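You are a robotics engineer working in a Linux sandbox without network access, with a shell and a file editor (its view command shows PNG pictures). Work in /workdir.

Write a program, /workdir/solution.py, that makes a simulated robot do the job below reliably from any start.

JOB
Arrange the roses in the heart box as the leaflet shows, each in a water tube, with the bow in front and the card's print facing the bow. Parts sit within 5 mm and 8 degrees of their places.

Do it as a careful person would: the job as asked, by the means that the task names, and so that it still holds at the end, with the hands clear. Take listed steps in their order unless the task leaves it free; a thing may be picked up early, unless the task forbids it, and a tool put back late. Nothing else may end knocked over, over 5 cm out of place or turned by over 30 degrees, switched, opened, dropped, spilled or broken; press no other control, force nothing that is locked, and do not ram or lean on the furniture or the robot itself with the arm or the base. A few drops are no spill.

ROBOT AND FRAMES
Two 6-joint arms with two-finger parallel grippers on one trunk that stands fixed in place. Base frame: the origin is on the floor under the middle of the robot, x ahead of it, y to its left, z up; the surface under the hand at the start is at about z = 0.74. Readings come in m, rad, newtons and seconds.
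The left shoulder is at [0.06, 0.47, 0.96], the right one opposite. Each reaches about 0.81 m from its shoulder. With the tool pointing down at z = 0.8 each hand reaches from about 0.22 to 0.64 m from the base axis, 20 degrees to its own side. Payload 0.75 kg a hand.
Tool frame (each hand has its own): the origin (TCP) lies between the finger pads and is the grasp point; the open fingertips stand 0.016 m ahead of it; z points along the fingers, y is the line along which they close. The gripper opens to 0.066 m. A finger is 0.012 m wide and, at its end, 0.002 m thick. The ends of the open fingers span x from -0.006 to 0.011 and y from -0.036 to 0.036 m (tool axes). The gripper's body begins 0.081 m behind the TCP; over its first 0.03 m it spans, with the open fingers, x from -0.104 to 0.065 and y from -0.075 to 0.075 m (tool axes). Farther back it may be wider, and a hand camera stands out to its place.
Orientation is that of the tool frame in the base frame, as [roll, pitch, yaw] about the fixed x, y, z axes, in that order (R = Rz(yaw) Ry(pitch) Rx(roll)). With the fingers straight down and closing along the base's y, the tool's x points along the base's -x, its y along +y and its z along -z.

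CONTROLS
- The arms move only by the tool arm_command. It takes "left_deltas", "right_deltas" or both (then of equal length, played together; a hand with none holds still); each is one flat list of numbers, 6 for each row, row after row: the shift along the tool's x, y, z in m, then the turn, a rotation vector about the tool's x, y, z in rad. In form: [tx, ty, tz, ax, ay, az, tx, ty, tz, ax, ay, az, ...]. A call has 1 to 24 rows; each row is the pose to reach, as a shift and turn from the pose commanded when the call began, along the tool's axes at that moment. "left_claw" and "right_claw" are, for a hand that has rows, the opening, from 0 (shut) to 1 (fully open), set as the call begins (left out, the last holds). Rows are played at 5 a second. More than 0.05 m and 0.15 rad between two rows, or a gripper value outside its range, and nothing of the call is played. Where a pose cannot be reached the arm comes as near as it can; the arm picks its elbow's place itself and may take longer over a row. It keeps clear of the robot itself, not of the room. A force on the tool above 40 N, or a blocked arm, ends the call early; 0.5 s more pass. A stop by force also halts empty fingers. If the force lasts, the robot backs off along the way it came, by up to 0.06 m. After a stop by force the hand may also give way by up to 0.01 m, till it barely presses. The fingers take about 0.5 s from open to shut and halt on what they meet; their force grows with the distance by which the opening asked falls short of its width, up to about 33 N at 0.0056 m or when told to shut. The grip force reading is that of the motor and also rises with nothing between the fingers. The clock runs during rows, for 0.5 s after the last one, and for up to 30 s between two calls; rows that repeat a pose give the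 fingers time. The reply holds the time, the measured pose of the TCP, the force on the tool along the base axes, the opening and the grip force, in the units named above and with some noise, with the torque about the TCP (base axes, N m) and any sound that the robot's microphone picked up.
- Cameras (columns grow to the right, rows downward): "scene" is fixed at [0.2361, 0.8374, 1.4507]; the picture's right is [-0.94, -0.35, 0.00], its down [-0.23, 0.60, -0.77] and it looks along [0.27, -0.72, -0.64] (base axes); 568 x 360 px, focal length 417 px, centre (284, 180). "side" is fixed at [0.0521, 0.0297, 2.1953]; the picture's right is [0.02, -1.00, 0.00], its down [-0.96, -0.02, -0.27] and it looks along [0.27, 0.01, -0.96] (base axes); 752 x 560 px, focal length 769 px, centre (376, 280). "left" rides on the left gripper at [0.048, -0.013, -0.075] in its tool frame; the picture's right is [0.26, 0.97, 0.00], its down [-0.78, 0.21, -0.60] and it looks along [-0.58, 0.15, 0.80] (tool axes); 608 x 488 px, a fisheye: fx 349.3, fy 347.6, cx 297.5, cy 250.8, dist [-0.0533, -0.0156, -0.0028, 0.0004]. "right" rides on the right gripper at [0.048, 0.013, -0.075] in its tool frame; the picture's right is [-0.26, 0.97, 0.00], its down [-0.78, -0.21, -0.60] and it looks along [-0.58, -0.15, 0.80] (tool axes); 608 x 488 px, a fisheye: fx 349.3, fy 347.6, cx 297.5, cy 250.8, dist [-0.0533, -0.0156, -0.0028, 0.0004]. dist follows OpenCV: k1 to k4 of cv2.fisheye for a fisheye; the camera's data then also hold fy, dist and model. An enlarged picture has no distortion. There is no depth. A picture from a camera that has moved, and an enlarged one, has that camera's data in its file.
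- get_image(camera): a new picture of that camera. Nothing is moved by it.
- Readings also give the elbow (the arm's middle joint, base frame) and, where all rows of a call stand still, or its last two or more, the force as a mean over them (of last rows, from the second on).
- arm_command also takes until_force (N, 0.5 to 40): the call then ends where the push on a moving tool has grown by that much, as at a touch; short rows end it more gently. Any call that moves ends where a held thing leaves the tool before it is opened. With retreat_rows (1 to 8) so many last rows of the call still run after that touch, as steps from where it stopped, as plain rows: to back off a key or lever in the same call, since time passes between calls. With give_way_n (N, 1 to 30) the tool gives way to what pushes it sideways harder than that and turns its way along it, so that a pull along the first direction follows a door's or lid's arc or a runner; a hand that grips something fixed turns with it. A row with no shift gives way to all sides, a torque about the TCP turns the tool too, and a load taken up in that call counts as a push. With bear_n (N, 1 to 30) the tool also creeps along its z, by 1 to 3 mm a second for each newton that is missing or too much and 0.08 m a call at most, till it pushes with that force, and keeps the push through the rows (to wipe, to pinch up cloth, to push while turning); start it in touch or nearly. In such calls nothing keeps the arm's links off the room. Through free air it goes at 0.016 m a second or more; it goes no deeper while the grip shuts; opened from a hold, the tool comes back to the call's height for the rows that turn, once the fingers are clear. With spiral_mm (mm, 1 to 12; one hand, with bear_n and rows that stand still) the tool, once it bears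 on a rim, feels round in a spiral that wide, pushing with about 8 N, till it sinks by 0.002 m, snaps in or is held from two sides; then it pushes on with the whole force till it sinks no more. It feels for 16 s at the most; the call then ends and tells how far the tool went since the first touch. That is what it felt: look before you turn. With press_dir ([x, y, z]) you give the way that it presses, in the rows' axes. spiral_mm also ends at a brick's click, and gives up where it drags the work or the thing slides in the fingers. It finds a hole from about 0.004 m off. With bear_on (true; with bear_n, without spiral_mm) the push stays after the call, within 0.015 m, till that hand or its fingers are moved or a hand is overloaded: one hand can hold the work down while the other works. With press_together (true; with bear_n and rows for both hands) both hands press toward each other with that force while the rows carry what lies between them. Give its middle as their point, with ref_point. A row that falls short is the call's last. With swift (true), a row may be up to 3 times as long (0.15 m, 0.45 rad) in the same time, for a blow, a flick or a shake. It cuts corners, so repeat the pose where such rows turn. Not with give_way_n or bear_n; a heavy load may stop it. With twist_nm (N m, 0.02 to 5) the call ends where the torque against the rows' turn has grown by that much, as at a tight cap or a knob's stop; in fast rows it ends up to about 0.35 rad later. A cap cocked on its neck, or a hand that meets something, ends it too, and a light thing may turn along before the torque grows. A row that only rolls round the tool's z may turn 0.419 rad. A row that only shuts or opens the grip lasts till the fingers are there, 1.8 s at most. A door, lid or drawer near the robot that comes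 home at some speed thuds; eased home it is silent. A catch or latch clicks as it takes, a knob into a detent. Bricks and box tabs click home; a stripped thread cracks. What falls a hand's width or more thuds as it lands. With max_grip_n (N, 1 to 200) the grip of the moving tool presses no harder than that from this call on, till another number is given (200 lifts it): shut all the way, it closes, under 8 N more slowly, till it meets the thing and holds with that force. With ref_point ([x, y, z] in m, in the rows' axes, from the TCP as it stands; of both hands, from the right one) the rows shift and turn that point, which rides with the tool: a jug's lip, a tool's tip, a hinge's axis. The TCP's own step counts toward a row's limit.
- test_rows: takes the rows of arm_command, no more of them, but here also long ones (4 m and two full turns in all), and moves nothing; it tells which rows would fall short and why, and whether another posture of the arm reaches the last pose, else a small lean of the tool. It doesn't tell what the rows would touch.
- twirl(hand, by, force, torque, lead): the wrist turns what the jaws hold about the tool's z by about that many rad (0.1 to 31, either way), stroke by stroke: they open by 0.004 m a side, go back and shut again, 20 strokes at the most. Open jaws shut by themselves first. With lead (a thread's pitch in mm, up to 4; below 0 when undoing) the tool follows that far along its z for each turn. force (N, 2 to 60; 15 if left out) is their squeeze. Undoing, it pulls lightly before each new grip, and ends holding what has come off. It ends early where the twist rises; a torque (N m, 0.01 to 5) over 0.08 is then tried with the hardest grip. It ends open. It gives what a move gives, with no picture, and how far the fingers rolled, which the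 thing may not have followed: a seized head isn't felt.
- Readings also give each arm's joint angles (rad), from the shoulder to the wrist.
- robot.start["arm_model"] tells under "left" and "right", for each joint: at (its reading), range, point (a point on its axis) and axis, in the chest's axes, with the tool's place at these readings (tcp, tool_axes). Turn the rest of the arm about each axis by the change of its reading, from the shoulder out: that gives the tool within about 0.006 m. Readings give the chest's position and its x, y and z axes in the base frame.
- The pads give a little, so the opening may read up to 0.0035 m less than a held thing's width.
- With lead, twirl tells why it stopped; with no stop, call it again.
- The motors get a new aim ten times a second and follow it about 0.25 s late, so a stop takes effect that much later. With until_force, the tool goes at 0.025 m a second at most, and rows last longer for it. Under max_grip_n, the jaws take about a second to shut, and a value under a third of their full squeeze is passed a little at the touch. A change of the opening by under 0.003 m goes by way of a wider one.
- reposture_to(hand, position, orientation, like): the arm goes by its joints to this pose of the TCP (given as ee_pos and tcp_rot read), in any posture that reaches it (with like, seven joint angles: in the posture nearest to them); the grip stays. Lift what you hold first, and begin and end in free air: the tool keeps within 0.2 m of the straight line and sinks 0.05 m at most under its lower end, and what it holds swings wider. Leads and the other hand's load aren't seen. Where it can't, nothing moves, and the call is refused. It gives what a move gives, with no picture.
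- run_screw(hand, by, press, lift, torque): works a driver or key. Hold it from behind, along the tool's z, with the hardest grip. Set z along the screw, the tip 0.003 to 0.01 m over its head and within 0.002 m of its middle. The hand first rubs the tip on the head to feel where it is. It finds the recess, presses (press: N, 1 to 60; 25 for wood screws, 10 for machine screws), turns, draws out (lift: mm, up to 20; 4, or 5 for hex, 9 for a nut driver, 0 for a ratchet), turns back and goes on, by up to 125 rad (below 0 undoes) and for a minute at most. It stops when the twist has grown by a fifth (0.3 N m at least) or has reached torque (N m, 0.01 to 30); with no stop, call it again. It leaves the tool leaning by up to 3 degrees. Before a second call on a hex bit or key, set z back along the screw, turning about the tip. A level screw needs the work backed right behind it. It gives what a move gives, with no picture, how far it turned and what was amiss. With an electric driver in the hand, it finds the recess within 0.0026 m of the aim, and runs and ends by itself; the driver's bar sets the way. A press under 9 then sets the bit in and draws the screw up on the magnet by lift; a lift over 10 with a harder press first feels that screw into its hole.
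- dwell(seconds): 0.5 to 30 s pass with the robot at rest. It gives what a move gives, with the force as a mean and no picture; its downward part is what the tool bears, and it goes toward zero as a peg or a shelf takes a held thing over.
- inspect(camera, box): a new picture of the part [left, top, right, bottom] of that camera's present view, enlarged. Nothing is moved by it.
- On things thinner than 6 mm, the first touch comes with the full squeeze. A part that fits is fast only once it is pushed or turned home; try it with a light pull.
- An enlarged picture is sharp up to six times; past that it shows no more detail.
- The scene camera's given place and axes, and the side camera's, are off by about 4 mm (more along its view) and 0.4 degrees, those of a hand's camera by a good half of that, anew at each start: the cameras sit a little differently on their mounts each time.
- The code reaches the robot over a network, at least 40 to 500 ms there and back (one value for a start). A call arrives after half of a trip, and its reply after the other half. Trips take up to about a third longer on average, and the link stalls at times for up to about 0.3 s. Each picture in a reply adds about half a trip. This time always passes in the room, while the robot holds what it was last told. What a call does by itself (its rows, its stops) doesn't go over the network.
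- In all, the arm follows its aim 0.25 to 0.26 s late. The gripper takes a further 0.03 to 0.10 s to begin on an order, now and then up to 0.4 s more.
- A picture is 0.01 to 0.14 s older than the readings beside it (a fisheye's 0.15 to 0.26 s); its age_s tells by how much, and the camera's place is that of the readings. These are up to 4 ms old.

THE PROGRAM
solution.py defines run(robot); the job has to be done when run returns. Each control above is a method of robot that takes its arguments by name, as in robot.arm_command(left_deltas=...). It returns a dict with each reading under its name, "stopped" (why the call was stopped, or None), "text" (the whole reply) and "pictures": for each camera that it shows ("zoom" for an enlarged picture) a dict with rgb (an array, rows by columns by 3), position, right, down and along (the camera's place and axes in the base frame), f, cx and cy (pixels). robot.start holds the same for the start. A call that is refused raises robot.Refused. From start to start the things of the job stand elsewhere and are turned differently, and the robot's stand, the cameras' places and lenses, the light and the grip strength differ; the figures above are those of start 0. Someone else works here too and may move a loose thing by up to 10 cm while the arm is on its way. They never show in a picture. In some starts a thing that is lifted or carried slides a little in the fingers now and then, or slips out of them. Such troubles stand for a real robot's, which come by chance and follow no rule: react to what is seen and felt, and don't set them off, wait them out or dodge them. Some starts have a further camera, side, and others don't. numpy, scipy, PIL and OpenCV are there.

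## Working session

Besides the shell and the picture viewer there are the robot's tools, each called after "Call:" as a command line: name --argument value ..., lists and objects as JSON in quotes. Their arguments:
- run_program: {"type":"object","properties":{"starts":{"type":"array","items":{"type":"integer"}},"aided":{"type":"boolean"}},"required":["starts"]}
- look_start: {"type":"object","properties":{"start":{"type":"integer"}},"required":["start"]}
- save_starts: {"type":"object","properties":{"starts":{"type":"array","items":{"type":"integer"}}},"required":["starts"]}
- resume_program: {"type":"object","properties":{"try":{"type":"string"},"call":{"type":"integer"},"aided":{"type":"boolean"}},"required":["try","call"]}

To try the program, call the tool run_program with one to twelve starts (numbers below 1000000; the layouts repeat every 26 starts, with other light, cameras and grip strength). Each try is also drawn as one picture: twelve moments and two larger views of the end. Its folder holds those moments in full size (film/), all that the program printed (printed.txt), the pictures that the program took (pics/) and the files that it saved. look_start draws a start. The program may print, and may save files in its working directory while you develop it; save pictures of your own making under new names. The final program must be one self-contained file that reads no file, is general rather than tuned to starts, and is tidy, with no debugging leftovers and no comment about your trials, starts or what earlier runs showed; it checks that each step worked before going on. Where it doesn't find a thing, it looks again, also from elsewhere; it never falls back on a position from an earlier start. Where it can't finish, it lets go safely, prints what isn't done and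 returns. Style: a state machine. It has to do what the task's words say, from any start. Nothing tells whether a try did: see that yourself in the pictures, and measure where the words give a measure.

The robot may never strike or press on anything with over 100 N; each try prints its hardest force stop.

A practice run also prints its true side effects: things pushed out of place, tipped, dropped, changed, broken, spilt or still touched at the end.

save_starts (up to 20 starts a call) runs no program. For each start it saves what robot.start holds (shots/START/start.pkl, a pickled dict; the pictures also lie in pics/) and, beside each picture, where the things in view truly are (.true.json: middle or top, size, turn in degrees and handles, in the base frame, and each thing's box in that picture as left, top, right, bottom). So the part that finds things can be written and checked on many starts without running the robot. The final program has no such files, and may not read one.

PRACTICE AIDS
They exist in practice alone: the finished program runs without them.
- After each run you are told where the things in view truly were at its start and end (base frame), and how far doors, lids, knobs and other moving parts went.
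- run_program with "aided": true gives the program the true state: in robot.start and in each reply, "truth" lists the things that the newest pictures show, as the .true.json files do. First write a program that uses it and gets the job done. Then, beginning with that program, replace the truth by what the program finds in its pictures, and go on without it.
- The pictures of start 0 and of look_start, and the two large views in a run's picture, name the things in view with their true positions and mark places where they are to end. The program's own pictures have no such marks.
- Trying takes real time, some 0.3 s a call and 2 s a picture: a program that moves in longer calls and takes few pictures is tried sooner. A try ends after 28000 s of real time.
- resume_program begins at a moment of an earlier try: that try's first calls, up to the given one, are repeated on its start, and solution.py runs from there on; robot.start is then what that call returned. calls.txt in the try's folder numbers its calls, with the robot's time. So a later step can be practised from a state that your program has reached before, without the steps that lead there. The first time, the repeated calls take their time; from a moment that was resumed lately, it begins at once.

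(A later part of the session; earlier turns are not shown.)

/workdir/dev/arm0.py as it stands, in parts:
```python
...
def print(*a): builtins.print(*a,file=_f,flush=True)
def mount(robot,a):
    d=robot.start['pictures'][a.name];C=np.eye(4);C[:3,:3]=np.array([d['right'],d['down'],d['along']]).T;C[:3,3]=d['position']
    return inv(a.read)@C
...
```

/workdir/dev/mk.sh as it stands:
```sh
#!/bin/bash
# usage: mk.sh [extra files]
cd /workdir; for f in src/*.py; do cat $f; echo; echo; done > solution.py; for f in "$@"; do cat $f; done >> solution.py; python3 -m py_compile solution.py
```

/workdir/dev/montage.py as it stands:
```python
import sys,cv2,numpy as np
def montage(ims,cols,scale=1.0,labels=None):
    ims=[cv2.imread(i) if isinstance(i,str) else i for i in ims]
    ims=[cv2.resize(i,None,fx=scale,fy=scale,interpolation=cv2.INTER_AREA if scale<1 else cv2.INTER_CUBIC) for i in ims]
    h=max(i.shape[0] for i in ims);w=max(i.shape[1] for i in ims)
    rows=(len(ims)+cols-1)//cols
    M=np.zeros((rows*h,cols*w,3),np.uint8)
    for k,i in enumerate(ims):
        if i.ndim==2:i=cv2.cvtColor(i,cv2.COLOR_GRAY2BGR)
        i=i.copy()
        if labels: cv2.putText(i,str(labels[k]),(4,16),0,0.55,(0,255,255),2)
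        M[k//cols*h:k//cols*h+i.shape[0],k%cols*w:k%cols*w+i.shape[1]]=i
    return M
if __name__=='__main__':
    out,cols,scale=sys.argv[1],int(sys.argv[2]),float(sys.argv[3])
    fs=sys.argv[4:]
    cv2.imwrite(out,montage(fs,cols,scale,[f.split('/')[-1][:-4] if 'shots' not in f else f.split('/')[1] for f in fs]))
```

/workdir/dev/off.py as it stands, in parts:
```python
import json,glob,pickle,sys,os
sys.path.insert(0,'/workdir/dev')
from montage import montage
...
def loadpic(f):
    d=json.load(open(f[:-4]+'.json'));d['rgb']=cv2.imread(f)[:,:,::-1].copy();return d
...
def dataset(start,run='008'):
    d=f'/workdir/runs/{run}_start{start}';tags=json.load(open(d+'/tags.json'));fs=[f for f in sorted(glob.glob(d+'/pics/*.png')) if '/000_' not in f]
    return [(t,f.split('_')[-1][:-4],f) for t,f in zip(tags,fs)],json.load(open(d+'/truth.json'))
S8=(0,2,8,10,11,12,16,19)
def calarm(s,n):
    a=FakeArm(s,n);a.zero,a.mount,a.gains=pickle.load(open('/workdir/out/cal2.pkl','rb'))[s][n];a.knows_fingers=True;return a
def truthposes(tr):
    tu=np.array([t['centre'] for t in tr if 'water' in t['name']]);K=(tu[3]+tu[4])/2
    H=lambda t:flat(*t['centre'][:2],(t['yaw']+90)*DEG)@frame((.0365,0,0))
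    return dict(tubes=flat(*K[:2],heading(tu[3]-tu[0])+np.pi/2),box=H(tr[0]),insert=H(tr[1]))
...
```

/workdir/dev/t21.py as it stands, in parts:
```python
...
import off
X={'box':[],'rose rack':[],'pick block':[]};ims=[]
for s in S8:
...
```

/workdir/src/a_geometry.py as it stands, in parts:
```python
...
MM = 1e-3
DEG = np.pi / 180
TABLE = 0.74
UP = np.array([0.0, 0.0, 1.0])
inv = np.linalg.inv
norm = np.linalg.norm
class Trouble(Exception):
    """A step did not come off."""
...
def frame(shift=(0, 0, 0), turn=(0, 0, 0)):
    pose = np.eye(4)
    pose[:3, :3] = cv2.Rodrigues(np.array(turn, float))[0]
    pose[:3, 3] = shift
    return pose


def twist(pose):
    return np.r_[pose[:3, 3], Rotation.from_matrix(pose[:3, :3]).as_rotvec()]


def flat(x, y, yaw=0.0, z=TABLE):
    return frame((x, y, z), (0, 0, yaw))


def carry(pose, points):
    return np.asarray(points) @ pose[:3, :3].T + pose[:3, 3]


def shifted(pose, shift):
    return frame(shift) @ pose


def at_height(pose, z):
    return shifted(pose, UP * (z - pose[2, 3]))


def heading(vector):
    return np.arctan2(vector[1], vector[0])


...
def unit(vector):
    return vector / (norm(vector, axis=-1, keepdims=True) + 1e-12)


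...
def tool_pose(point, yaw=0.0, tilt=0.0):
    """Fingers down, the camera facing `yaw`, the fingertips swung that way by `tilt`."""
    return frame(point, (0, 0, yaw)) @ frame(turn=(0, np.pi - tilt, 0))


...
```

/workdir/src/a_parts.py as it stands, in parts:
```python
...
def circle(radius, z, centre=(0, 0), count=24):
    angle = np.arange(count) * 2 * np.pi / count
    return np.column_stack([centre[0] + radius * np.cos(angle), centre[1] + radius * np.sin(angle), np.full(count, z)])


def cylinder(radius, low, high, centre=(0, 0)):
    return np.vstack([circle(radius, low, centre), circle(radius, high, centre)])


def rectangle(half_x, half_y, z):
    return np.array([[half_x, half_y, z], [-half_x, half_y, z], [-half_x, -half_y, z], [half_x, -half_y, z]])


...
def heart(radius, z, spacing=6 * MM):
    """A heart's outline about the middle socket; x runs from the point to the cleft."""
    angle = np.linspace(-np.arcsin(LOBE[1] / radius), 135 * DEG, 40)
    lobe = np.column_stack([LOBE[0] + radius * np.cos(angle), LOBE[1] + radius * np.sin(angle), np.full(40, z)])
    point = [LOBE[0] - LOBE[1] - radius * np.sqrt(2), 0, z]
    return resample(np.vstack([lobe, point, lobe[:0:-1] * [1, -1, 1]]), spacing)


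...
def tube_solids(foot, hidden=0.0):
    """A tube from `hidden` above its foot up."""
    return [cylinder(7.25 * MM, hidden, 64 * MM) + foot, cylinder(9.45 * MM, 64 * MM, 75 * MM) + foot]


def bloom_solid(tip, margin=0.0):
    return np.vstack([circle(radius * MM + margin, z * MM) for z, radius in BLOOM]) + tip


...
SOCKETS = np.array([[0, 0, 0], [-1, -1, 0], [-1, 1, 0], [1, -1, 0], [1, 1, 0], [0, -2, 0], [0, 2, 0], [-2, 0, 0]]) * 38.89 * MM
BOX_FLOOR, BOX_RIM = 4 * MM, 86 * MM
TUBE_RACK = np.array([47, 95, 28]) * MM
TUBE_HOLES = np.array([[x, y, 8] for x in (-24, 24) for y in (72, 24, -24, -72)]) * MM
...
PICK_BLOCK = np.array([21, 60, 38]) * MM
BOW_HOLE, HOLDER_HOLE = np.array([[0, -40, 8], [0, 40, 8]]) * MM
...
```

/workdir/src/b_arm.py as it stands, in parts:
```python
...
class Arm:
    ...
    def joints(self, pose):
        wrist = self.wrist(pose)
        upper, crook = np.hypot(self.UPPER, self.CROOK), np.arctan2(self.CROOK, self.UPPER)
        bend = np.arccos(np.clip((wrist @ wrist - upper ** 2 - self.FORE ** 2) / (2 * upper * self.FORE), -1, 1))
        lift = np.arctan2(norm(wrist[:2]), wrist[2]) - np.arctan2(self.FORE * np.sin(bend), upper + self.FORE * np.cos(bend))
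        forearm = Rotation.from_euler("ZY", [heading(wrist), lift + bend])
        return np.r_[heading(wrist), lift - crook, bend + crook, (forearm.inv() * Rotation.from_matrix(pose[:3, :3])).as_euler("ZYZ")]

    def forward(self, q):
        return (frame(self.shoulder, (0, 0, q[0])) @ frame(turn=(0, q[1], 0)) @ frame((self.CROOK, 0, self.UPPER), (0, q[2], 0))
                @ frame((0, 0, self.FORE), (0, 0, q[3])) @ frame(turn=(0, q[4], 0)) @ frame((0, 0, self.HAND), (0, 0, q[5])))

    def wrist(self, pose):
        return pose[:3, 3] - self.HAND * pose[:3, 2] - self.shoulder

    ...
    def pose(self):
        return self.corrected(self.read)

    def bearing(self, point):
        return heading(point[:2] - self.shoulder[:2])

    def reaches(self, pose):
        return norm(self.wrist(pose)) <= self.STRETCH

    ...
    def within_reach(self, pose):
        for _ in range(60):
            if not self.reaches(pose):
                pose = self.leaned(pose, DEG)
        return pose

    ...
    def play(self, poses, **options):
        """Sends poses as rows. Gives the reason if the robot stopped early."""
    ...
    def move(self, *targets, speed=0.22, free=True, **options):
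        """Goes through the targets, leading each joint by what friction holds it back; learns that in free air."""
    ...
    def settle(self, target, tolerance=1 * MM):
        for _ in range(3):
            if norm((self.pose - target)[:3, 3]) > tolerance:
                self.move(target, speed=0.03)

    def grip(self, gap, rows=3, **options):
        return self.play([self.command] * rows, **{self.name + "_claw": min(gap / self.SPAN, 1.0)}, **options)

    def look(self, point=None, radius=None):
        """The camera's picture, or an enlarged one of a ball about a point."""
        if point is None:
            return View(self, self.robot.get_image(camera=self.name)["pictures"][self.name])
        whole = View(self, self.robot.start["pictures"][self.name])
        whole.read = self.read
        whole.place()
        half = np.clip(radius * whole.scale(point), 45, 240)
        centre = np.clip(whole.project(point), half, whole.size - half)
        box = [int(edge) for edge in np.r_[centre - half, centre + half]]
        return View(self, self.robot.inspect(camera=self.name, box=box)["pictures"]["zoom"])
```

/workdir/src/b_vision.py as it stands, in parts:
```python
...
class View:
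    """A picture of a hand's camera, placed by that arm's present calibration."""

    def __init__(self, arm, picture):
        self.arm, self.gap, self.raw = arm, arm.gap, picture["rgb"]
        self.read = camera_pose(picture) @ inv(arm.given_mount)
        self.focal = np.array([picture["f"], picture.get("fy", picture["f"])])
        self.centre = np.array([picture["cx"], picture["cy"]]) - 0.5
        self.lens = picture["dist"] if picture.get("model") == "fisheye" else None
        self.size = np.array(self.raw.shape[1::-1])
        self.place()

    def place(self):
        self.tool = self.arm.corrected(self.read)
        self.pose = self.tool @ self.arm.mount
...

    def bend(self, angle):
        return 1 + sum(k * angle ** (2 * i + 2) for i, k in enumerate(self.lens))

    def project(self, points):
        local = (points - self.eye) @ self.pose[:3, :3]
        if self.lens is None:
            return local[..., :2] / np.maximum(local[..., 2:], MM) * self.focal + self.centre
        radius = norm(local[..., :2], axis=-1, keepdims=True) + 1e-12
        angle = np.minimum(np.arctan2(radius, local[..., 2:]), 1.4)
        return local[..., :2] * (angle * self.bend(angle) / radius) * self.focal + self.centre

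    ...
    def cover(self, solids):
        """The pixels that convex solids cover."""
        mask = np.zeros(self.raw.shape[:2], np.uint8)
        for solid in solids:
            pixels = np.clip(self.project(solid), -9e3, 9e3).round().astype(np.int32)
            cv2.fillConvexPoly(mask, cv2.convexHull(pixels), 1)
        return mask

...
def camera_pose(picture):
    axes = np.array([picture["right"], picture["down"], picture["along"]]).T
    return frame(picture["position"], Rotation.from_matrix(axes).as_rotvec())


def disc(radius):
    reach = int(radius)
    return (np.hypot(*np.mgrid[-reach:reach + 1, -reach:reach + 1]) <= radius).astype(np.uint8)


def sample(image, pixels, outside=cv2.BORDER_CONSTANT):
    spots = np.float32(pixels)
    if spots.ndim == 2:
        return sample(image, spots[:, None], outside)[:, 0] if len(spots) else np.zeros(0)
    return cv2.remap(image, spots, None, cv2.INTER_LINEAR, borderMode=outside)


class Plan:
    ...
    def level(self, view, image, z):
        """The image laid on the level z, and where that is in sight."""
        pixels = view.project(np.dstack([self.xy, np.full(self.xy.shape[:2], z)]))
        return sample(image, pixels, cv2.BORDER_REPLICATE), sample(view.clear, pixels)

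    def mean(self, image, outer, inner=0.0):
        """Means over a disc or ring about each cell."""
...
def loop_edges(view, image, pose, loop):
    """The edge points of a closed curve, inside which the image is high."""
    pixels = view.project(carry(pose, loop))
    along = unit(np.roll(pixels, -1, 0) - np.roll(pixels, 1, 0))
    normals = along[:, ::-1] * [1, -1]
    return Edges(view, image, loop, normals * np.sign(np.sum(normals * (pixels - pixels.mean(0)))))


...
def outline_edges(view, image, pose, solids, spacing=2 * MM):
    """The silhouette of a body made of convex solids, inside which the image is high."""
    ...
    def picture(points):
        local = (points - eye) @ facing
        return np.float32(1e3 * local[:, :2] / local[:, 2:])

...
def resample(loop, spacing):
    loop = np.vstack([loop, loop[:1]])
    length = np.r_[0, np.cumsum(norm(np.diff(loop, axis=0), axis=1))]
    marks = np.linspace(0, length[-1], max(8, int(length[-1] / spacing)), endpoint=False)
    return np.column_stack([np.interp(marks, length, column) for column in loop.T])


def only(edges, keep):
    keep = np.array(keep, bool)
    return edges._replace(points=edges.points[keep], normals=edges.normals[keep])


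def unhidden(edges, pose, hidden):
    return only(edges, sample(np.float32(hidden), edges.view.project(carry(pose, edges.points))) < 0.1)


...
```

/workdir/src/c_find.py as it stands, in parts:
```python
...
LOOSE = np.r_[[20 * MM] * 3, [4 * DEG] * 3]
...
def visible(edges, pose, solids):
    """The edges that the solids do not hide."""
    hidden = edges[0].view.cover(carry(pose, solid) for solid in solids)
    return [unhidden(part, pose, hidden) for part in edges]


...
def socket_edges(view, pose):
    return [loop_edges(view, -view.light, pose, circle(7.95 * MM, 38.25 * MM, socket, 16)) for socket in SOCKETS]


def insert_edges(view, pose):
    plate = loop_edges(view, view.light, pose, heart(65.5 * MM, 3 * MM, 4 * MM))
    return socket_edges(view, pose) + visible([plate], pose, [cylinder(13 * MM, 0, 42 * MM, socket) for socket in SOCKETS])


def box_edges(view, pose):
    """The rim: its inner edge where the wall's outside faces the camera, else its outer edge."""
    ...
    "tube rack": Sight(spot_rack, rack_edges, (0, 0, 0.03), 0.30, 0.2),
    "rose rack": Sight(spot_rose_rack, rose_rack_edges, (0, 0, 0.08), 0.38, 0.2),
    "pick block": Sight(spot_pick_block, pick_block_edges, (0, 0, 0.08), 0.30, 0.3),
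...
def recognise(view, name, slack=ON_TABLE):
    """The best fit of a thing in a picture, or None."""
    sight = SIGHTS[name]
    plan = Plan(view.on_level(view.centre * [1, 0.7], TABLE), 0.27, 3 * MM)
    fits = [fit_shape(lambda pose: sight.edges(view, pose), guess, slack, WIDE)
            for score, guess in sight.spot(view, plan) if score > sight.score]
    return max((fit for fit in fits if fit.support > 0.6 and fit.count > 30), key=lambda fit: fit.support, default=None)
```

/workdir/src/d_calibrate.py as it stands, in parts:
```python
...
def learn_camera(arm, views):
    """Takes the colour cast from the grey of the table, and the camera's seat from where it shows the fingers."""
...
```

View /workdir/out/a.png

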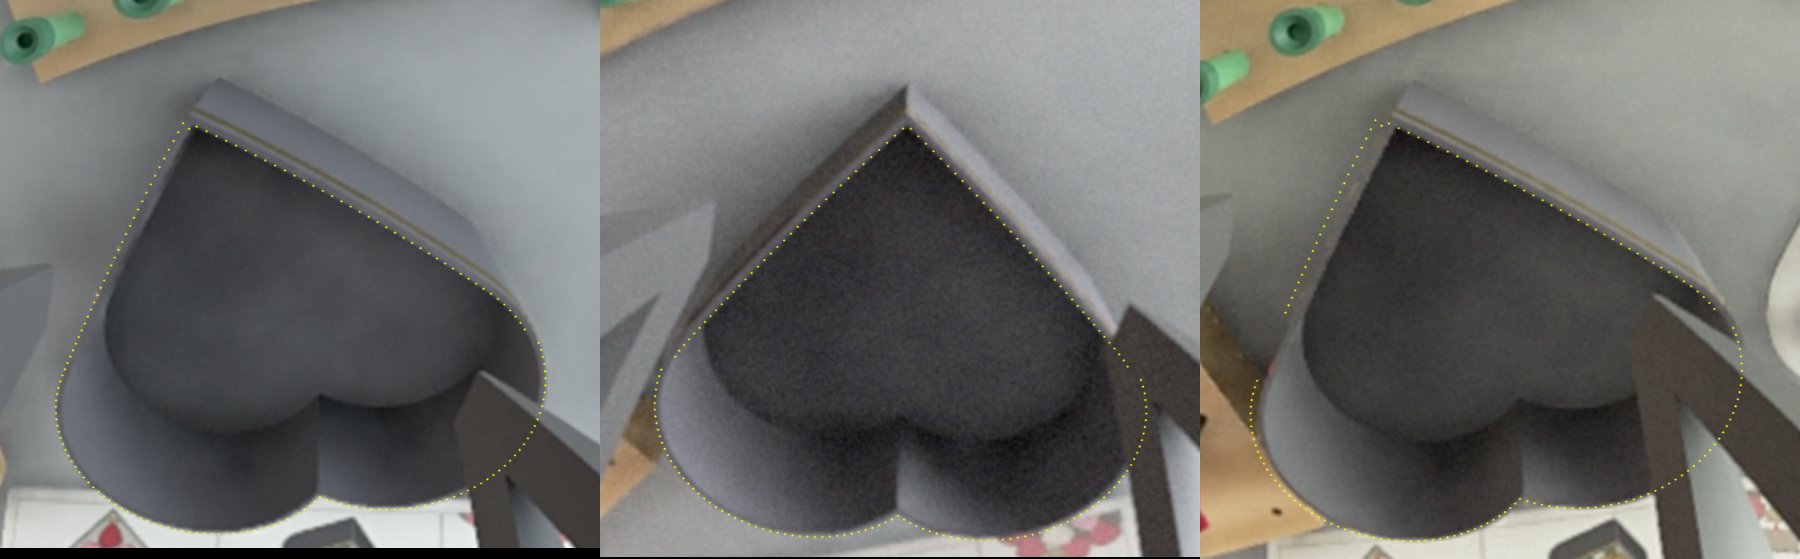

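```bash
cd /workdir && sed -i 's/^ON_TABLE = .*/ON_TABLE = np.r_[10 * MM, 10 * MM, 2 * MM, 0, 0, 4 * DEG]/' src/c_find.py && sed -i 's/^ROSE_RACK = .*/ROSE_RACK = np.array([101, 101, 48]) * MM/; s/^PICK_BLOCK = .*/PICK_BLOCK = np.array([21.5, 61.5, 38]) * MM/' src/a_parts.py && cat > dev/t22.py <<'E'
from off import *
if not os.path.exists('out/s22.pkl'):
  out={}
  for s in S8:
    D,tr=dataset(s);T=truthposes(tr);T['rose rack']=None
    for t,n,f in D:
        v=View(calarm(s,n),loadpic(f))
        for name in ('tubes','insert','box'):
            F=recognise(v,name,LOOSE)
            if F and F.support>.8 and F.count>120 and norm((F.pose-T[name])[:3,3])<.025 and norm(v.eye-F.pose[:3,3])<.46: out.setdefault((s,n),[]).append((name,v.read,inv(v.tool)@F.pose,F.information,t,T[name]))
  pickle.dump(out,open('out/s22.pkl','wb'))
out=pickle.load(open('out/s22.pkl','rb'))
for label,pr in (('offsets',[0]*10),('+mount',[1,1,1,.3,.3,0,0,0,0,0]),('+focal',[1,1,1,.3,.3,1,0,0,0,0]),('+sag',[1,1,1,.3,.3,0,2,2,3,0]),('all',[1,1,1,.3,.3,1,2,2,3,3])):
  print(label);tot=[];XS=[]
  for (s,n),rec in out.items():
    if n=='right':continue
    a=calarm(s,n);names=sorted({r[0] for r in rec});sp=np.r_[1.2,.6,.8,3,2,3,pr];c=a.mount[:3,3]
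    def res(y):
        x=y[:16]*sp;o=[]
        for name,read,loc,I,t,T in rec:
            q=a.joints(read);w=norm(a.wrist(read)[:2]);q=q+x[:6]*DEG+np.array([0,x[12]*(w-.35)/.3,x[13]*(np.sin(q[1]+q[2])-1),0,x[14]*np.sin(q[1]+q[2]+q[4]),0])*DEG
            Z=frame((0,0,.07 if name=='box' else .04));l=loc@Z;l[:3,3]=c+(l[:3,3]-c)*(1+x[11]/100)
            k=16+3*names.index(name);P=T@flat(y[k]*MM,y[k+1]*MM,y[k+2]*DEG,x[15]*MM)
            d=twist(inv(P)@a.forward(q)@frame(x[6:9]*MM,(x[9]*DEG,x[10]*DEG,0))@l@inv(Z))
            o.append(np.linalg.solve(np.linalg.cholesky(inv(I)*9+np.diag(np.r_[[.3*MM]*3,[.1*DEG]*3]**2)),d))
        return np.r_[np.ravel(o),y]
    r=least_squares(res,np.zeros(16+3*len(names)),loss='soft_l1',f_scale=2,ftol=1e-3);tot.append(2*r.cost/len(rec)/6);XS.append(r.x[:16]*sp)
  print(np.array(tot));print(np.mean(XS,0)[6:]);print(np.std(XS,0)[6:])
E
python3 dev/t22.py
```

```text
offsets
[0.64 1.25 0.72 1.21 1.39 1.26 1.42 1.34]
[0. 0. 0. 0. 0. 0. 0. 0. 0. 0.]
[0. 0. 0. 0. 0. 0. 0. 0. 0. 0.]
+mount
[0.59 1.21 0.68 0.86 1.24 0.83 1.37 1.14]
[-0.13  0.18 -0.03 -0.01 -0.08  0.    0.    0.    0.    0.  ]
[0.4  0.29 0.47 0.1  0.15 0.   0.   0.   0.   0.  ]
+focal
[0.57 1.2  0.61 0.81 1.21 0.81 1.36 0.94]
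[-0.15  0.16 -0.02 -0.01 -0.09 -0.    0.    0.    0.    0.  ]
[0.63 0.42 0.55 0.09 0.17 0.54 0.   0.   0.   0.  ]
+sag
[0.52 1.16 0.67 0.85 1.23 0.82 1.24 1.1 ]
[-0.14  0.29  0.24  0.   -0.07  0.   -0.05  0.11  0.42  0.  ]
[0.41 0.28 0.45 0.12 0.14 0.   0.16 0.39 0.39 0.  ]
all
[0.5  1.13 0.56 0.8  1.19 0.79 1.22 0.89]
[-0.21  0.25 -0.04 -0.   -0.05 -0.01  0.01  0.    0.36  1.35]
[0.6  0.38 0.32 0.1  0.17 0.59 0.15 0.34 0.36 0.86]
```

```bash
cd /workdir && cat > src/c_small.py <<'E'
# ---------------------------------------------------------------- the parts that the fingers take
# A part's frame has its origin where it is gripped, z up its length and y along the line on which the fingers close.

def tube_edges(view, pose, sunk):
    return [outline_edges(view, view.green, pose, tube_solids(-UP * TUBE.length, sunk))]


def stalk_edges(view, pose, sunk):
    outline = outline_edges(view, view.yellow, pose, [cylinder(3 * MM, sunk - ROSE.length, 77 * MM - ROSE.length)], 1.2 * MM)
    return visible([outline], pose, [bloom_solid(-UP * ROSE.length, 3 * MM)])


def holder_edges(view, pose, sunk):
    solids = [block(2.5 * MM, 2.5 * MM, sunk - HOLDER.length, 0), block(3.3 * MM, 14 * MM, -10 * MM, 10 * MM)]
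    return [outline_edges(view, view.yellow, pose, solids, 1.5 * MM)]


def bow_edges(view, pose, sunk):
    outline = outline_edges(view, view.yellow, pose, [block(2.5 * MM, 2.5 * MM, sunk - BOW.length, 0)], 1.2 * MM)
    return visible([outline], pose, [block(35 * MM, 8 * MM, -10 * MM, 8 * MM), block(20 * MM, 4 * MM, -28 * MM, 0)])


Part = namedtuple("Part", "name length depth lean width opening force edges body")
TUBE = Part("tube", 69 * MM, 2 * MM, 15 * DEG, 17 * MM, 36 * MM, 25, tube_edges, tube_solids(-UP * 69 * MM))
ROSE = Part("rose", 109 * MM, 4 * MM, 15 * DEG, 46 * MM, 66 * MM, 8, stalk_edges,
            [cylinder(3 * MM, -109 * MM, 0), bloom_solid(-UP * 109 * MM, 2 * MM)])
HOLDER = Part("card holder", 137 * MM, 5 * MM, 15 * DEG, 27 * MM, 46 * MM, 25, holder_edges, [block(2.5 * MM, 2.5 * MM, -137 * MM, 0)])
BOW = Part("bow", 105 * MM, 7 * MM, 22 * DEG, 11 * MM, 28 * MM, 25, bow_edges, [block(2.5 * MM, 2.5 * MM, -105 * MM, 0)])
INSERT = Part("insert", 33 * MM, 6 * MM, 15 * DEG, 22 * MM, 38 * MM, 200, None, [])


def grasp(part, lean=None):
    """The tool's pose in the part's frame."""
    return tool_pose((0, 0, 0), 0, part.lean if lean is None else lean) @ frame((-2.5 * MM, 0, -part.depth))


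def raised(pose, height):
    return pose @ frame(UP * height)


def spun(pose, angle):
    return pose @ frame(turn=UP * angle)


# A mouth's frame has its origin in the middle of its rim.

def socket_mouth(view, pose):
    return [loop_edges(view, -view.light, pose, circle(7.95 * MM, -1.75 * MM, count=40))]


def square_mouth(view, pose):
    return [loop_edges(view, -view.light, pose, resample(rectangle(2.7 * MM, 2.7 * MM, -1.3 * MM), 0.6 * MM))]


def rack_mouth(view, pose):
    return [loop_edges(view, -view.light, pose, circle(8 * MM, 0, count=40))]


def cap_mouth(view, pose):
    outline = outline_edges(view, view.green, pose, tube_solids(-UP * 75 * MM, 50 * MM), 1.5 * MM)
    return [only(outline, outline.points[:, 2] > -24 * MM), loop_edges(view, -view.light, pose, circle(3.4 * MM, -3 * MM, count=16))]
E
cat > src/e_hand.py <<'E'
# ---------------------------------------------------------------- taking and seating parts

class Hand(Arm):
    """An arm that takes parts and seats them, steering by its camera."""

    CLEAR = TABLE + 0.175

    def __init__(self, robot, name):
        super().__init__(robot, name)
        self.part = self.hold = None

    @property
    def held(self):
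        return self.pose @ self.hold

    def strain(self, pose):
        """How awkward a pose is; over 1 it should not be used."""
        q = self.joints(pose)
        limits = [(norm(self.wrist(pose)) - self.STRETCH) * 100, (abs(q[5]) - 2.75) * 8, (abs(q[3]) - 1.7) * 3, (0.5 - q[4]) * 4,
                  (q[4] - 2.0) * 10]
        return np.maximum(limits, 0).sum() + 0.02 * q[5] ** 2 + 0.3 * (1 + pose[2, 2])

    def opening(self, gap):
        return {self.name + "_claw": min(gap / self.SPAN, 1.0)}

    def go(self, *targets, **options):
        stopped = self.move(*targets, **options)
        if self.part and self.gap < self.part.width / 2:
            lost, self.part = self.part, None
            raise Trouble(f"the {lost.name} left the fingers")
        if stopped:
            raise Trouble(f"the {self.name} arm was stopped: {stopped}")

    def travel(self, target, **options):
        """Goes up, across above everything on the table, and down to the target."""
        floor = self.CLEAR + (self.part.length if self.part else 15 * MM)
        stations = [self.within_reach(at_height(pose, floor)) for pose in (self.pose, target) if pose[2, 3] < floor - 3 * MM]
        self.go(*stations, self.within_reach(target), **options)

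    def vantage(self, point, distance, turn=0.0, tilt=0.0):
        """A pose from which the camera sees a point between the open fingers."""
        seat = self.given_mount[:3, 3]
        spot = seat + distance * unit(np.array([15, 0, 15]) * MM - seat)
        poses = [tool_pose(point, self.bearing(point) + turn, tilt + more * DEG) @ frame(-spot) for more in range(0, 42, 2)]
        return next((pose for pose in poses if self.reaches(pose)), poses[-1])

    def view_of(self, point, distance, turn=0.0, tilt=0.0):
        self.travel(self.vantage(point, distance, turn, tilt), **({} if self.part else self.opening(self.SPAN)))
        return self.look()

    def examine(self, part, pose, sunk, screens=(), rise=1.5 * MM):
        """Fits a standing part in a close picture."""
        shown = part.length - sunk
        view = self.look(carry(pose, -UP * shown / 3), 0.4 * shown + 20 * MM)
        return fit_shape(lambda pose: visible(part.edges(view, pose, sunk), pose, [carry(inv(pose), solid) for solid in screens]),
                         pose, [4 * MM, 4 * MM, rise, 0.5 * DEG, 0.5 * DEG, 4 * DEG * (part in (HOLDER, BOW))])

    def take(self, part, pose, sunk, screens=(), lean=None):
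        """Looks at a part that stands in a hole, grips it and draws it out."""
        grip = grasp(part, lean)
        self.travel(raised(pose, 35 * MM) @ grip, **self.opening(max(part.opening, 40 * MM)))
        fit = self.examine(part, pose, sunk, screens)
        if fit.count > 15 and fit.support < 0.5:
            raise Trouble(f"the {part.name} is not where it was")
        self.close_on(part, fit.pose, grip)
        self.go(self.within_reach(raised(fit.pose, sunk + 6 * MM) @ grip), speed=0.06, free=False)

    def close_on(self, part, pose, grip):
        self.go(raised(pose, 22 * MM) @ grip, pose @ grip, speed=0.06, **self.opening(part.opening))
        self.settle(pose @ grip)
        self.grip(0, 6, max_grip_n=part.force)
        if abs(self.gap - part.width) > max(0.2 * part.width, 3 * MM):
            self.grip(part.opening)
            self.go(raised(pose, 35 * MM) @ grip)
            raise Trouble(f"the fingers missed the {part.name}")
        self.part, self.hold = part, inv(self.pose) @ pose
        self.hold[1, 3] = 0

    def bring(self, *poses, **options):
        """Moves the held part through poses; gives how far it stays short of the last, along its axis."""
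        self.go(*[pose @ inv(self.hold) for pose in poses], **options)
        return (inv(poses[-1]) @ self.held)[2, 3]

    def sight(self, mouth, mouth_edges):
        """Measures the held part and the mouth below it in one picture."""
        part = self.part
        tip = carry(self.held, -UP * part.length)
        view = self.look(tip + UP * 10 * MM, 42 * MM)
        held = fit_shape(lambda pose: part.edges(view, pose, 0), self.held,
                         [1.5 * MM, 0.7 * MM, 1 * MM, 2 * DEG, 4 * DEG, 3 * DEG * (part in (HOLDER, BOW))], WIDE)
        if held.support < 0.45:
            raise Trouble(f"the {part.name} sits wrong in the fingers")
        self.hold = inv(view.tool) @ held.pose
        hidden = cv2.dilate(view.cover(carry(held.pose, solid) for solid in part.body), disc(4))
        found = fit_shape(lambda pose: [unhidden(edges, pose, hidden) for edges in mouth_edges(view, pose)], mouth,
                          [4 * MM, 4 * MM, 0, 0, 0, 0])
        if found.support < 0.5:
            raise Trouble(f"the place for the {part.name} is not where it was")
        return found.pose

    def enter(self, mouth, mouth_edges, hover):
        """Steers the held part's tip into a mouth; gives where the mouth is."""
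        length = self.part.length
        self.travel(raised(mouth, length + hover) @ inv(self.hold))
        for _ in range(4):
            for _ in range(3):
                mouth = self.sight(mouth, mouth_edges)
                if norm(carry(inv(mouth) @ self.held, -UP * length)[:2]) < 3.5 * MM:
                    break
                self.bring(raised(mouth, length + hover + 6 * MM), raised(mouth, length + hover), speed=0.06)
            self.bring(raised(mouth, length + 9 * MM), raised(mouth, length + 4 * MM), speed=0.05)
            self.settle(raised(mouth, length + 4 * MM) @ inv(self.hold))
            if self.bring(raised(mouth, length - 10 * MM), speed=0.025, free=False) < 5 * MM:
                return mouth
            self.bring(raised(mouth, length + hover + 6 * MM), raised(mouth, length + hover), speed=0.06)
        raise Trouble(f"the {self.part.name} does not go in")

    def let_go(self, gap, rise=35 * MM):
        axis, self.part = self.held[:3, 2], None
        self.grip(gap, 4)
        self.go(self.within_reach(shifted(self.pose, axis * rise)), speed=0.08)

    def seat(self, mouth, mouth_edges, depth, hover):
        """Puts the held part into a hole of that depth and lets go; gives where it should now stand."""
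        part = self.part
        home = raised(self.enter(mouth, mouth_edges, hover), part.length - depth)
        self.bring(home, speed=0.05, free=False)
        self.let_go(self.gap + 11 * MM)
        return home
E
cat > src/f_job.py <<'E'
# ---------------------------------------------------------------- the job

# In the leaflet's order: colour, socket, and the hand's turn that keeps its fingers off the clip and the other blooms.
BOUQUET = [("white", 0, 0), ("pink", 1, 0), ("pink", 2, 0), ("red", 3, -45), ("red", 4, 45), ("red", 5, 0), ("red", 6, 0), ("red", 7, 0)]
TUBE_ORDER = [3, 4, 5, 6, 0, 1, 2, 7]
CLEFT_SOCKET, POINT_SOCKET = np.array([[32.5, 0, 54], [-119.5, 0, 54]]) * MM


def bloom_colour(view, point):
    """The colour of the bloom at a point: None where it is hidden, "" where there is none."""
    pixels = view.project(point + np.vstack([circle(radius * MM, 0) for radius in (4, 8, 12)]))
    pixels = pixels[sample(view.clear, pixels) > 0.9]
    if len(pixels) < 45:
        return None
    red, green, blue = sample(view.rgb, pixels).T + 5
    rosy = sample(view.rosy, pixels)
    shares = {"red": (rosy > 0.5) & (green < 0.42 * red), "pink": (rosy > 0.2) & (green >= 0.42 * red),
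              "white": (rosy < 0.2) & (blue > 0.72 * red) & (red > 0.85 * green)}
    return next((colour for colour, share in shares.items() if share.mean() > 0.55), "")


class Job:
    """A state machine: each state does one step of the leaflet, checks it and gives the next state."""

    def __init__(self, robot):
        self.left, self.right = Hand(robot, "left"), Hand(robot, "right")
        self.at = {}
        self.tubes = self.roses = 0
        self.blooms = {}

    def run(self):
        state = self.survey
        while state:
            state = state()

    # ------------------------------------------------------------ looking

    def find(self, hand, name, place=None):
        """Looks for a thing about where it last was, from one side after another."""
        sight, place = SIGHTS[name], place or name
        for turn, shift in ((0, 0), (20, 0.07), (-20, -0.07), (0, 0)):
            point = carry(self.at[place], sight.middle) + [0, shift, 0]
            fit = recognise(hand.view_of(point, sight.distance + abs(shift), turn * DEG), name)
            if fit:
                self.at[place] = level(fit.pose)
                if norm(carry(fit.pose, sight.middle) - point) < 0.09:
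                    return self.at[place]
        raise Trouble(f"the {name} is not to be seen")

    def park(self, hand):
        side = np.sign(hand.shoulder[1])
        hand.travel(tool_pose((0.36, 0.36 * side, 1.03), -0.3 * side))

    def sweep(self, hand, stations):
        views = []
        for x, y in stations:
            hand.travel(tool_pose((x, y, 1.06), hand.bearing(np.array([x, y])) / 2), **hand.opening(hand.SPAN))
            views.append(hand.look())
        learn_camera(hand, views)
        return [view.again() for view in views]

    def sightings(self, hand, name, views, stations):
        """Finds a thing in the sweep, then sees it in full from several sides."""
        fits = [fit for fit in (recognise(view, name, LOOSE) for view in views) if fit]
        if not fits:
            raise Trouble(f"the {name} is not to be seen")
        self.at[name] = level(max(fits, key=lambda fit: fit.support ** 2 * fit.count).pose)
        for nearness, turn, tilt in stations:
            view = hand.view_of(carry(self.at[name], SIGHTS[name].middle), SIGHTS[name].distance * nearness, turn * DEG, tilt * DEG)
            fit = recognise(view, name, LOOSE)
            if fit:
                yield name, view, inv(view.tool) @ fit.pose

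    # ------------------------------------------------------------ states

    def survey(self):
        left, right = self.left, self.right
        self.park(left)
        views = self.sweep(right, [(0.36, -0.40), (0.34, -0.25), (0.30, -0.12), (0.24, -0.03)])
        seen = list(self.sightings(right, "tubes", views, [(0.9, -30, 0), (0.7, 0, 15), (0.7, 35, -5)]))
        list(self.sightings(right, "rose rack", views, []))
        self.park(right)
        views = self.sweep(left, [(0.36, 0.46), (0.36, 0.32), (0.26, 0.24), (0.24, 0.10), (0.40, 0.14)])
        seen += self.sightings(left, "box", views, [(1, 0, 0)])
        seen += self.sightings(left, "tubes", views, [(0.9, 30, 0), (0.7, 0, 15), (0.7, -35, -5)])
        seen += self.sightings(left, "insert", views, [(0.85, -30, 0), (0.7, 30, -5), (0.7, 0, 12)])
        misses = learn_joints([left, right], seen)
        if np.sqrt(np.mean(misses ** 2)) > 4:
            raise Trouble("the pictures of the table do not agree")
        self.at.update({name: level(view.again().tool @ local) for name, view, local in seen})
        list(self.sightings(left, "pick block", [view.again() for view in views], []))
        return self.take_insert

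    def take_insert(self):
        left = self.left
        self.find(left, "pick block")
        box, insert = self.find(left, "box"), self.find(left, "insert")
        entry = raised(self.dipped(box, BOX_RIM), INSERT.length)
        middle = raised(insert, INSERT.length)
        turn, lean = min(((turn * DEG, lean * DEG) for turn in range(-30, 31, 10) for lean in range(10, 32, 3)), key=lambda way: sum(
            left.strain(spun(pose, way[0]) @ grasp(INSERT, way[1])) for pose in (middle, entry)) + way[1])
        grip = spun(np.eye(4), turn) @ grasp(INSERT, lean)
        left.travel(raised(middle, 60 * MM) @ grip)
        view = left.look()
        fit = fit_shape(lambda pose: insert_edges(view, pose), insert, ON_TABLE)
        if fit.support < 0.7:
            raise Trouble("the insert is not where it was")
        left.close_on(INSERT, spun(raised(fit.pose, INSERT.length), turn), grasp(INSERT, lean))
        left.hold = raised(spun(left.hold, -turn), -INSERT.length)
        left.go(left.within_reach(shifted(left.pose, UP * 0.17)), speed=0.12)
        return self.lay_insert

    @staticmethod
    def dipped(box, height, back=0.0, dip=12 * DEG):
        """The insert over the box's floor with its point dipped, so that the box's corner guides it in."""
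        return box @ frame((back - 0.09, 0, height), (0, -dip, 0)) @ frame((0.09, 0, 0))

    def lay_insert(self):
        left, box = self.left, self.at["box"]
        above = self.dipped(box, BOX_RIM + 25 * MM, 7 * MM) @ inv(left.hold)
        left.go(left.within_reach(at_height(above, left.pose[2, 3])), left.within_reach(above), speed=0.15)
        view = left.look()
        fit = fit_shape(lambda pose: socket_edges(view, pose), left.held, [3 * MM] * 3 + [3 * DEG] * 3)
        left.hold = inv(view.tool) @ fit.pose
        hidden = view.cover([carry(fit.pose, np.vstack([heart(68 * MM, 0), heart(45 * MM, 42 * MM)]))])
        fit = fit_shape(lambda pose: [unhidden(edges, pose, hidden) for edges in box_edges(view, pose)], box, ON_TABLE / 5)
        path = [self.dipped(box, BOX_RIM + z * MM, back * MM) for z, back in ((15, 7), (-8, 7), (-10, -2), (-48, -2))]
        left.go(*[left.within_reach(pose @ inv(left.hold)) for pose in path], speed=0.035, free=False)
        if left.held[2, 3] > path[-1][2, 3] + 12 * MM:
            raise Trouble("the insert does not go into the box")
        way = self.way_for_box()
        left.bring(*[self.dipped(pose, BOX_RIM - 52 * MM) for pose in way], speed=0.07, free=False)
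        self.at["box"] = way[-1]
        left.bring(raised(way[-1], 30 * MM), raised(way[-1], BOX_FLOOR + 6 * MM), speed=0.04, free=False)
        left.let_go(INSERT.opening, 60 * MM)
        self.check_insert()
        return self.take_tube

    def way_for_box(self):
        """The shortest free way along the table to where the left hand reaches every socket."""
        box, shoulder = self.at["box"], self.left.shoulder
        outline = heart(70.5 * MM, 0, 12 * MM)
        start = np.r_[box[:2, 3], heading(box[:, 0])]

        def room(place):
            return min(np.max(abs(carry(inv(self.at[name]) @ flat(*place), outline))[:, :2] - size[:2], axis=1).min()
                       for name, size in (("tubes", TUBE_RACK), ("pick block", PICK_BLOCK + [0, 12 * MM, 0])))

        def cost(corner, goal):
            tight = min(room(place) for place in np.vstack([np.linspace(start, corner, 12)[1:], np.linspace(corner, goal, 6)[1:]]))
            beyond = norm(goal[:2] + [0.035, -0.02] - shoulder[:2]) - 0.555
            return norm((goal - start)[:2]) + 20 * max(beyond, 0) + 100 * max(15 * MM - tight, 0) + 5 * max(30 * MM - room(goal), 0)

        ways = [(np.r_[start[0] - first, start[1] + side - near / 2, 0], np.r_[start[0] - near, start[1] + side, 0])
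                for side in np.arange(0.04, 0.45, 0.02) for near in np.arange(0, 0.13, 0.015) for first in (0, near / 2)]
        return [flat(*place) for place in min(ways, key=lambda way: cost(*way))]

    def check_insert(self):
        box = self.find(self.left, "box")
        view = self.left.view_of(carry(box, (-0.02, 0, 0.04)), 0.2)
        fit = fit_shape(lambda pose: socket_edges(view, pose), raised(box, BOX_FLOOR), LOOSE / 2)
        if fit.support < 0.7 or fit.pose[2, 3] > TABLE + BOX_FLOOR + 5 * MM or fit.pose[2, 2] < np.cos(3 * DEG):
            raise Trouble("the insert does not lie flat in the box")
        self.at["box"] = level(fit.pose)

    def facing(self, hand, point):
        return flat(*point[:2], hand.bearing(point), point[2])

    def take_tube(self):
        point = carry(self.at["tubes"], TUBE_HOLES[self.tubes] + UP * TUBE.length)
        self.left.take(TUBE, self.facing(self.left, point), 20 * MM)
        return self.set_tube

    def set_tube(self):
        mouth = self.facing(self.left, carry(self.at["box"], SOCKETS[TUBE_ORDER[self.tubes]] + UP * 44 * MM))
        home = self.left.seat(mouth, socket_mouth, 37 * MM, 30 * MM)
        self.left.examine(TUBE, home, 38 * MM, rise=5 * MM)
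        self.tubes += 1
        return self.take_tube if self.tubes < len(TUBE_ORDER) else self.take_holder

    def take_holder(self):
        block = self.find(self.left, "pick block")
        self.left.take(HOLDER, block @ frame(HOLDER_HOLE + UP * HOLDER.length), 30 * MM)
        return self.set_holder

    def set_holder(self):
        home = self.left.seat(self.at["box"] @ frame(CLEFT_SOCKET), square_mouth, 47 * MM, 15 * MM)
        self.left.examine(HOLDER, home, 47 * MM, rise=10 * MM)
        return self.take_bow

    def take_bow(self):
        knot = self.find(self.left, "pick block") @ frame(BOW_HOLE + UP * BOW.length)
        self.left.take(BOW, spun(knot, -90 * DEG), 30 * MM)
        return self.set_bow

    def set_bow(self):
        home = self.left.seat(spun(self.at["box"] @ frame(POINT_SOCKET), -90 * DEG), square_mouth, 47 * MM, 15 * MM)
        self.left.examine(BOW, home, 47 * MM, rise=10 * MM)


def run(robot):
    Job(robot).run()
E
python3 - <<'E'
p='/workdir/src/b_vision.py';s=open(p).read()
s=s.replace('''    def __init__(self, arm, picture):
        self.arm, self.gap, self.raw = arm, arm.gap, picture["rgb"]
        self.read = camera_pose(picture) @ inv(arm.given_mount)''','''    def __init__(self, arm, picture, read=None):
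        self.arm, self.gap, self.picture, self.raw = arm, arm.gap, picture, picture["rgb"]
        self.read = camera_pose(picture) @ inv(arm.given_mount) if read is None else read''').replace('''        self.place()

    def place(self):
''','').replace('''    def bend(self''','''    def again(self):
        """The same picture under the arm's newest calibration."""
        view = View(self.arm, self.picture)
        view.gap = self.gap
        return view

    def bend(self''')
open(p,'w').write(s)
p='/workdir/src/b_arm.py';s=open(p).read()
s=s.replace('''[self.name])
        whole.read = self.read
        whole.place()
''','''[self.name], self.read)
''')
s=s.replace('''    def grip(self, gap, rows=3, **options):
        return self.play([self.command] * rows, **{self.name + "_claw": min(gap / self.SPAN, 1.0)}, **options)''','''    def opening(self, gap):
        return {self.name + "_claw": min(gap / self.SPAN, 1.0)}

    def grip(self, gap, rows=3, **options):
        return self.play([self.command] * rows, **self.opening(gap), **options)''')
open(p,'w').write(s)
p='/workdir/src/e_hand.py';s=open(p).read()
s=s.replace('''    def opening(self, gap):
        return {self.name + "_claw": min(gap / self.SPAN, 1.0)}

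''','').replace("(part in (HOLDER, BOW))","(part is HOLDER or part is BOW)")
open(p,'w').write(s)
E
cat > dev/trace.py <<'E'

# ---- dev instrumentation (appended for practice runs only)
import builtins,json,traceback,pickle,sys,time
np.set_printoptions(suppress=True,linewidth=200,precision=1)
_f=open('log.txt','w');_S=dict(t=0,pic=0,truth=None,call=0);_FITS=[]
def log(*a): builtins.print(*a,file=_f,flush=True)
def print(*a): builtins.print(*a);log('PRINT',*a)
def vv(T): return twist(T)*np.r_[[1e3]*3,[1/DEG]*3]
def err(a,T): return np.r_[(a.pose-T)[:3,3]*1e3,twist(a.pose@inv(T))[3:]/DEG].round(1)
class _Robot:
    def __init__(s,r): s.r=r;s.start=r.start;s.Refused=r.Refused;s.seen={}
    def __getattr__(s,k):
        def f(**kw):
            o=getattr(s.r,k)(**kw);_S['t']=o.get('time',_S['t']);_S['call']+=1
            for p in (o.get('pictures') or {}).values(): _S['pic']+=1;p['n']=_S['pic']
            if o.get('stopped'): log('  STOPPED',o['stopped'],'|',o['text'][:200].replace('\n',' '))
            for l in o.get('text','').split('\n'):
                if 'sound' in l or 'heard' in l: log('  SOUND',_S['t'],l)
            if o.get('truth'): _S['truth']=o['truth']
            return o
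        return f
_fit=fit_shape
def fit_shape(shape,guess,*a,**k):
    F=_fit(shape,guess,*a,**k);E=shape(F.pose);v=E[0].view;fr=sys._getframe(1)
    while fr.f_code.co_name.startswith('<'): fr=fr.f_back
    who=fr.f_code.co_name
    if who in('learn_camera','best_fit'): return F
    return _rec(F,E,guess,who+' '+str(fr.f_locals.get('name','')))
def _rec(F,E,guess,who):
    v=E[0].view
    _FITS.append(dict(who=who,pic=v.picture.get('n'),px=np.vstack([v.project(carry(F.pose,e.points)) for e in E if e.view is v]).astype('f4'),support=F.support,guess=guess,pose=F.pose,arm=(v.arm.name,v.arm.zero,v.arm.mount,v.arm.gains,v.gap,v.arm.given_mount),state=_S.get('state')))
    log('    fit#%d'%(len(_FITS)-1),who,'sup %.2f n %d'%(F.support,F.count),vv(inv(guess)@F.pose));return F
if 'best_fit' in globals():
    _best=best_fit
    def best_fit(shape,guesses,*a,**k):
        guesses=list(guesses);F=_best(shape,guesses,*a,**k);return _rec(F,shape(F.pose),guesses[0],sys._getframe(1).f_code.co_name)
def _wrap(cls,name,after):
    f=getattr(cls,name)
    def g(s,*a,**k):
        r=f(s,*a,**k);after(s,r,*a,**k);return r
    g.__name__=name;setattr(cls,name,g)
_wrap(Arm,'move',lambda s,r,*T,**k:(k.get('free',True) is False or norm(err(s,T[-1])[:3])>4) and log('    move',s.name,sys._getframe(3).f_code.co_name,err(s,T[-1]),'gap %.1f'%(s.gap*1e3)))
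_wrap(Arm,'settle',lambda s,r,T,*a,**k:log('    settle',err(s,T)))
_wrap(Arm,'grip',lambda s,r,g,*a,**k:g==0 and log('    grip %.1f'%(s.gap*1e3)))
_lj=learn_joints
def learn_joints(arms,S):
    m=_lj(arms,S);log('  zero',[a.zero/DEG for a in arms],'rms',np.sqrt((m**2).mean(0)),len(S));return m
def _state(name):
    f=getattr(Job,name)
    def g(s):
        _S['state']=name;log('STATE',name,'t=%.0f'%_S['t'],'call',_S['call'],'cpu %.0f'%time.process_time())
        try: r=f(s)
        except Trouble as t: log('  TROUBLE',t);raise
        finally: pickle.dump(_FITS,open('fits.pkl','wb'))
        return HOOK(s,name,r)
    g.__name__=name;setattr(Job,name,g)
def HOOK(job,name,r): return r
for _n in list(vars(Job)):
    if _n=='survey' or _n.split('_')[0] in('take','set','lay','pass','rescue','review'): _state(_n)
def truthlog(robot,*w,cam='scene'):
    for t in robot.get_image(camera=cam).get('truth') or []:
        if any(k in t['name'] for k in w): log('  TRUTH',t['name'],t['centre'],t['yaw'],t['tilt'],t['foot_top_z'])
_run=run
def run(robot):
    try: _run(_Robot(robot));log('END t=%.0f'%_S['t'])
    except Exception: log('CRASH',traceback.format_exc()[-700:])
E
cat > dev/fits.py <<'E'
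"""python3 dev/fits.py RUN_startS:i,j,k ... [-s size] [-c cols] [-w]   -> out/a.png"""
import sys,glob,pickle,cv2,numpy as np
sys.path.insert(0,'/workdir/dev')
from montage import montage
def pics(d): return [f for f in sorted(glob.glob(d+'/pics/*.png'),key=lambda f:int(f.split('/')[-1].split('_')[0])) if '/000_' not in f]
def tile(d,F,size,whole=False):
    im=cv2.imread(pics(d)[F['pic']-1]);im=(255*(im/255)**.75).astype(np.uint8);u=F['px'];H,W=im.shape[:2];ins=u[((u>0)&(u<[W,H])).all(1)]
    if whole or len(ins)<2: c=np.array([W,H])/2;r=W/2
    else: c=(ins.min(0)+ins.max(0))/2;r=max(np.ptp(ins,axis=0).max()*.6,90)
    k=size/2/r;im=cv2.warpAffine(im,np.float32([[k,0,size/2-k*c[0]],[0,k,size/2-k*c[1]]]),(size,size),flags=cv2.INTER_CUBIC)
    for p in (ins-c)*k+size/2: cv2.circle(im,tuple(int(x*8) for x in p),7,(255,0,255),-1,cv2.LINE_AA,3)
    return im
if __name__=='__main__':
    a=sys.argv[1:];opt=lambda k,d:int(a[a.index(k)+1]) if k in a else d;ims=[];L=[]
    for x in a:
        if ':' not in x: continue
        r,idx=x.split(':');d='/workdir/runs/'+r.replace('_','_start');FS=pickle.load(open(d+'/fits.pkl','rb'))
        for part in idx.split(','):
            rng=range(int(part.split('..')[0]),int(part.split('..')[1])+1) if '..' in part else [int(part)]
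            for i in rng: ims.append(tile(d,FS[i],opt('-s',380),'-w' in a));L.append('%s #%d %s %.2f'%(r.split('_')[1],i,FS[i]['who'][:9],FS[i]['support']))
    cv2.imwrite('/workdir/out/a.png',montage(ims,min(opt('-c',4),len(ims)),1,L))
E
cat > dev/h1.py <<'E'
TUBE_ORDER=[3,0,7]
def HOOK(job,name,r):
    if name in('lay_insert',): truthlog(job.left.robot,'box','insert',cam='left');log(vv(job.at['box']))
    return r
E
dev/mk.sh dev/trace.py dev/h1.py
```

```text
(no output)
```

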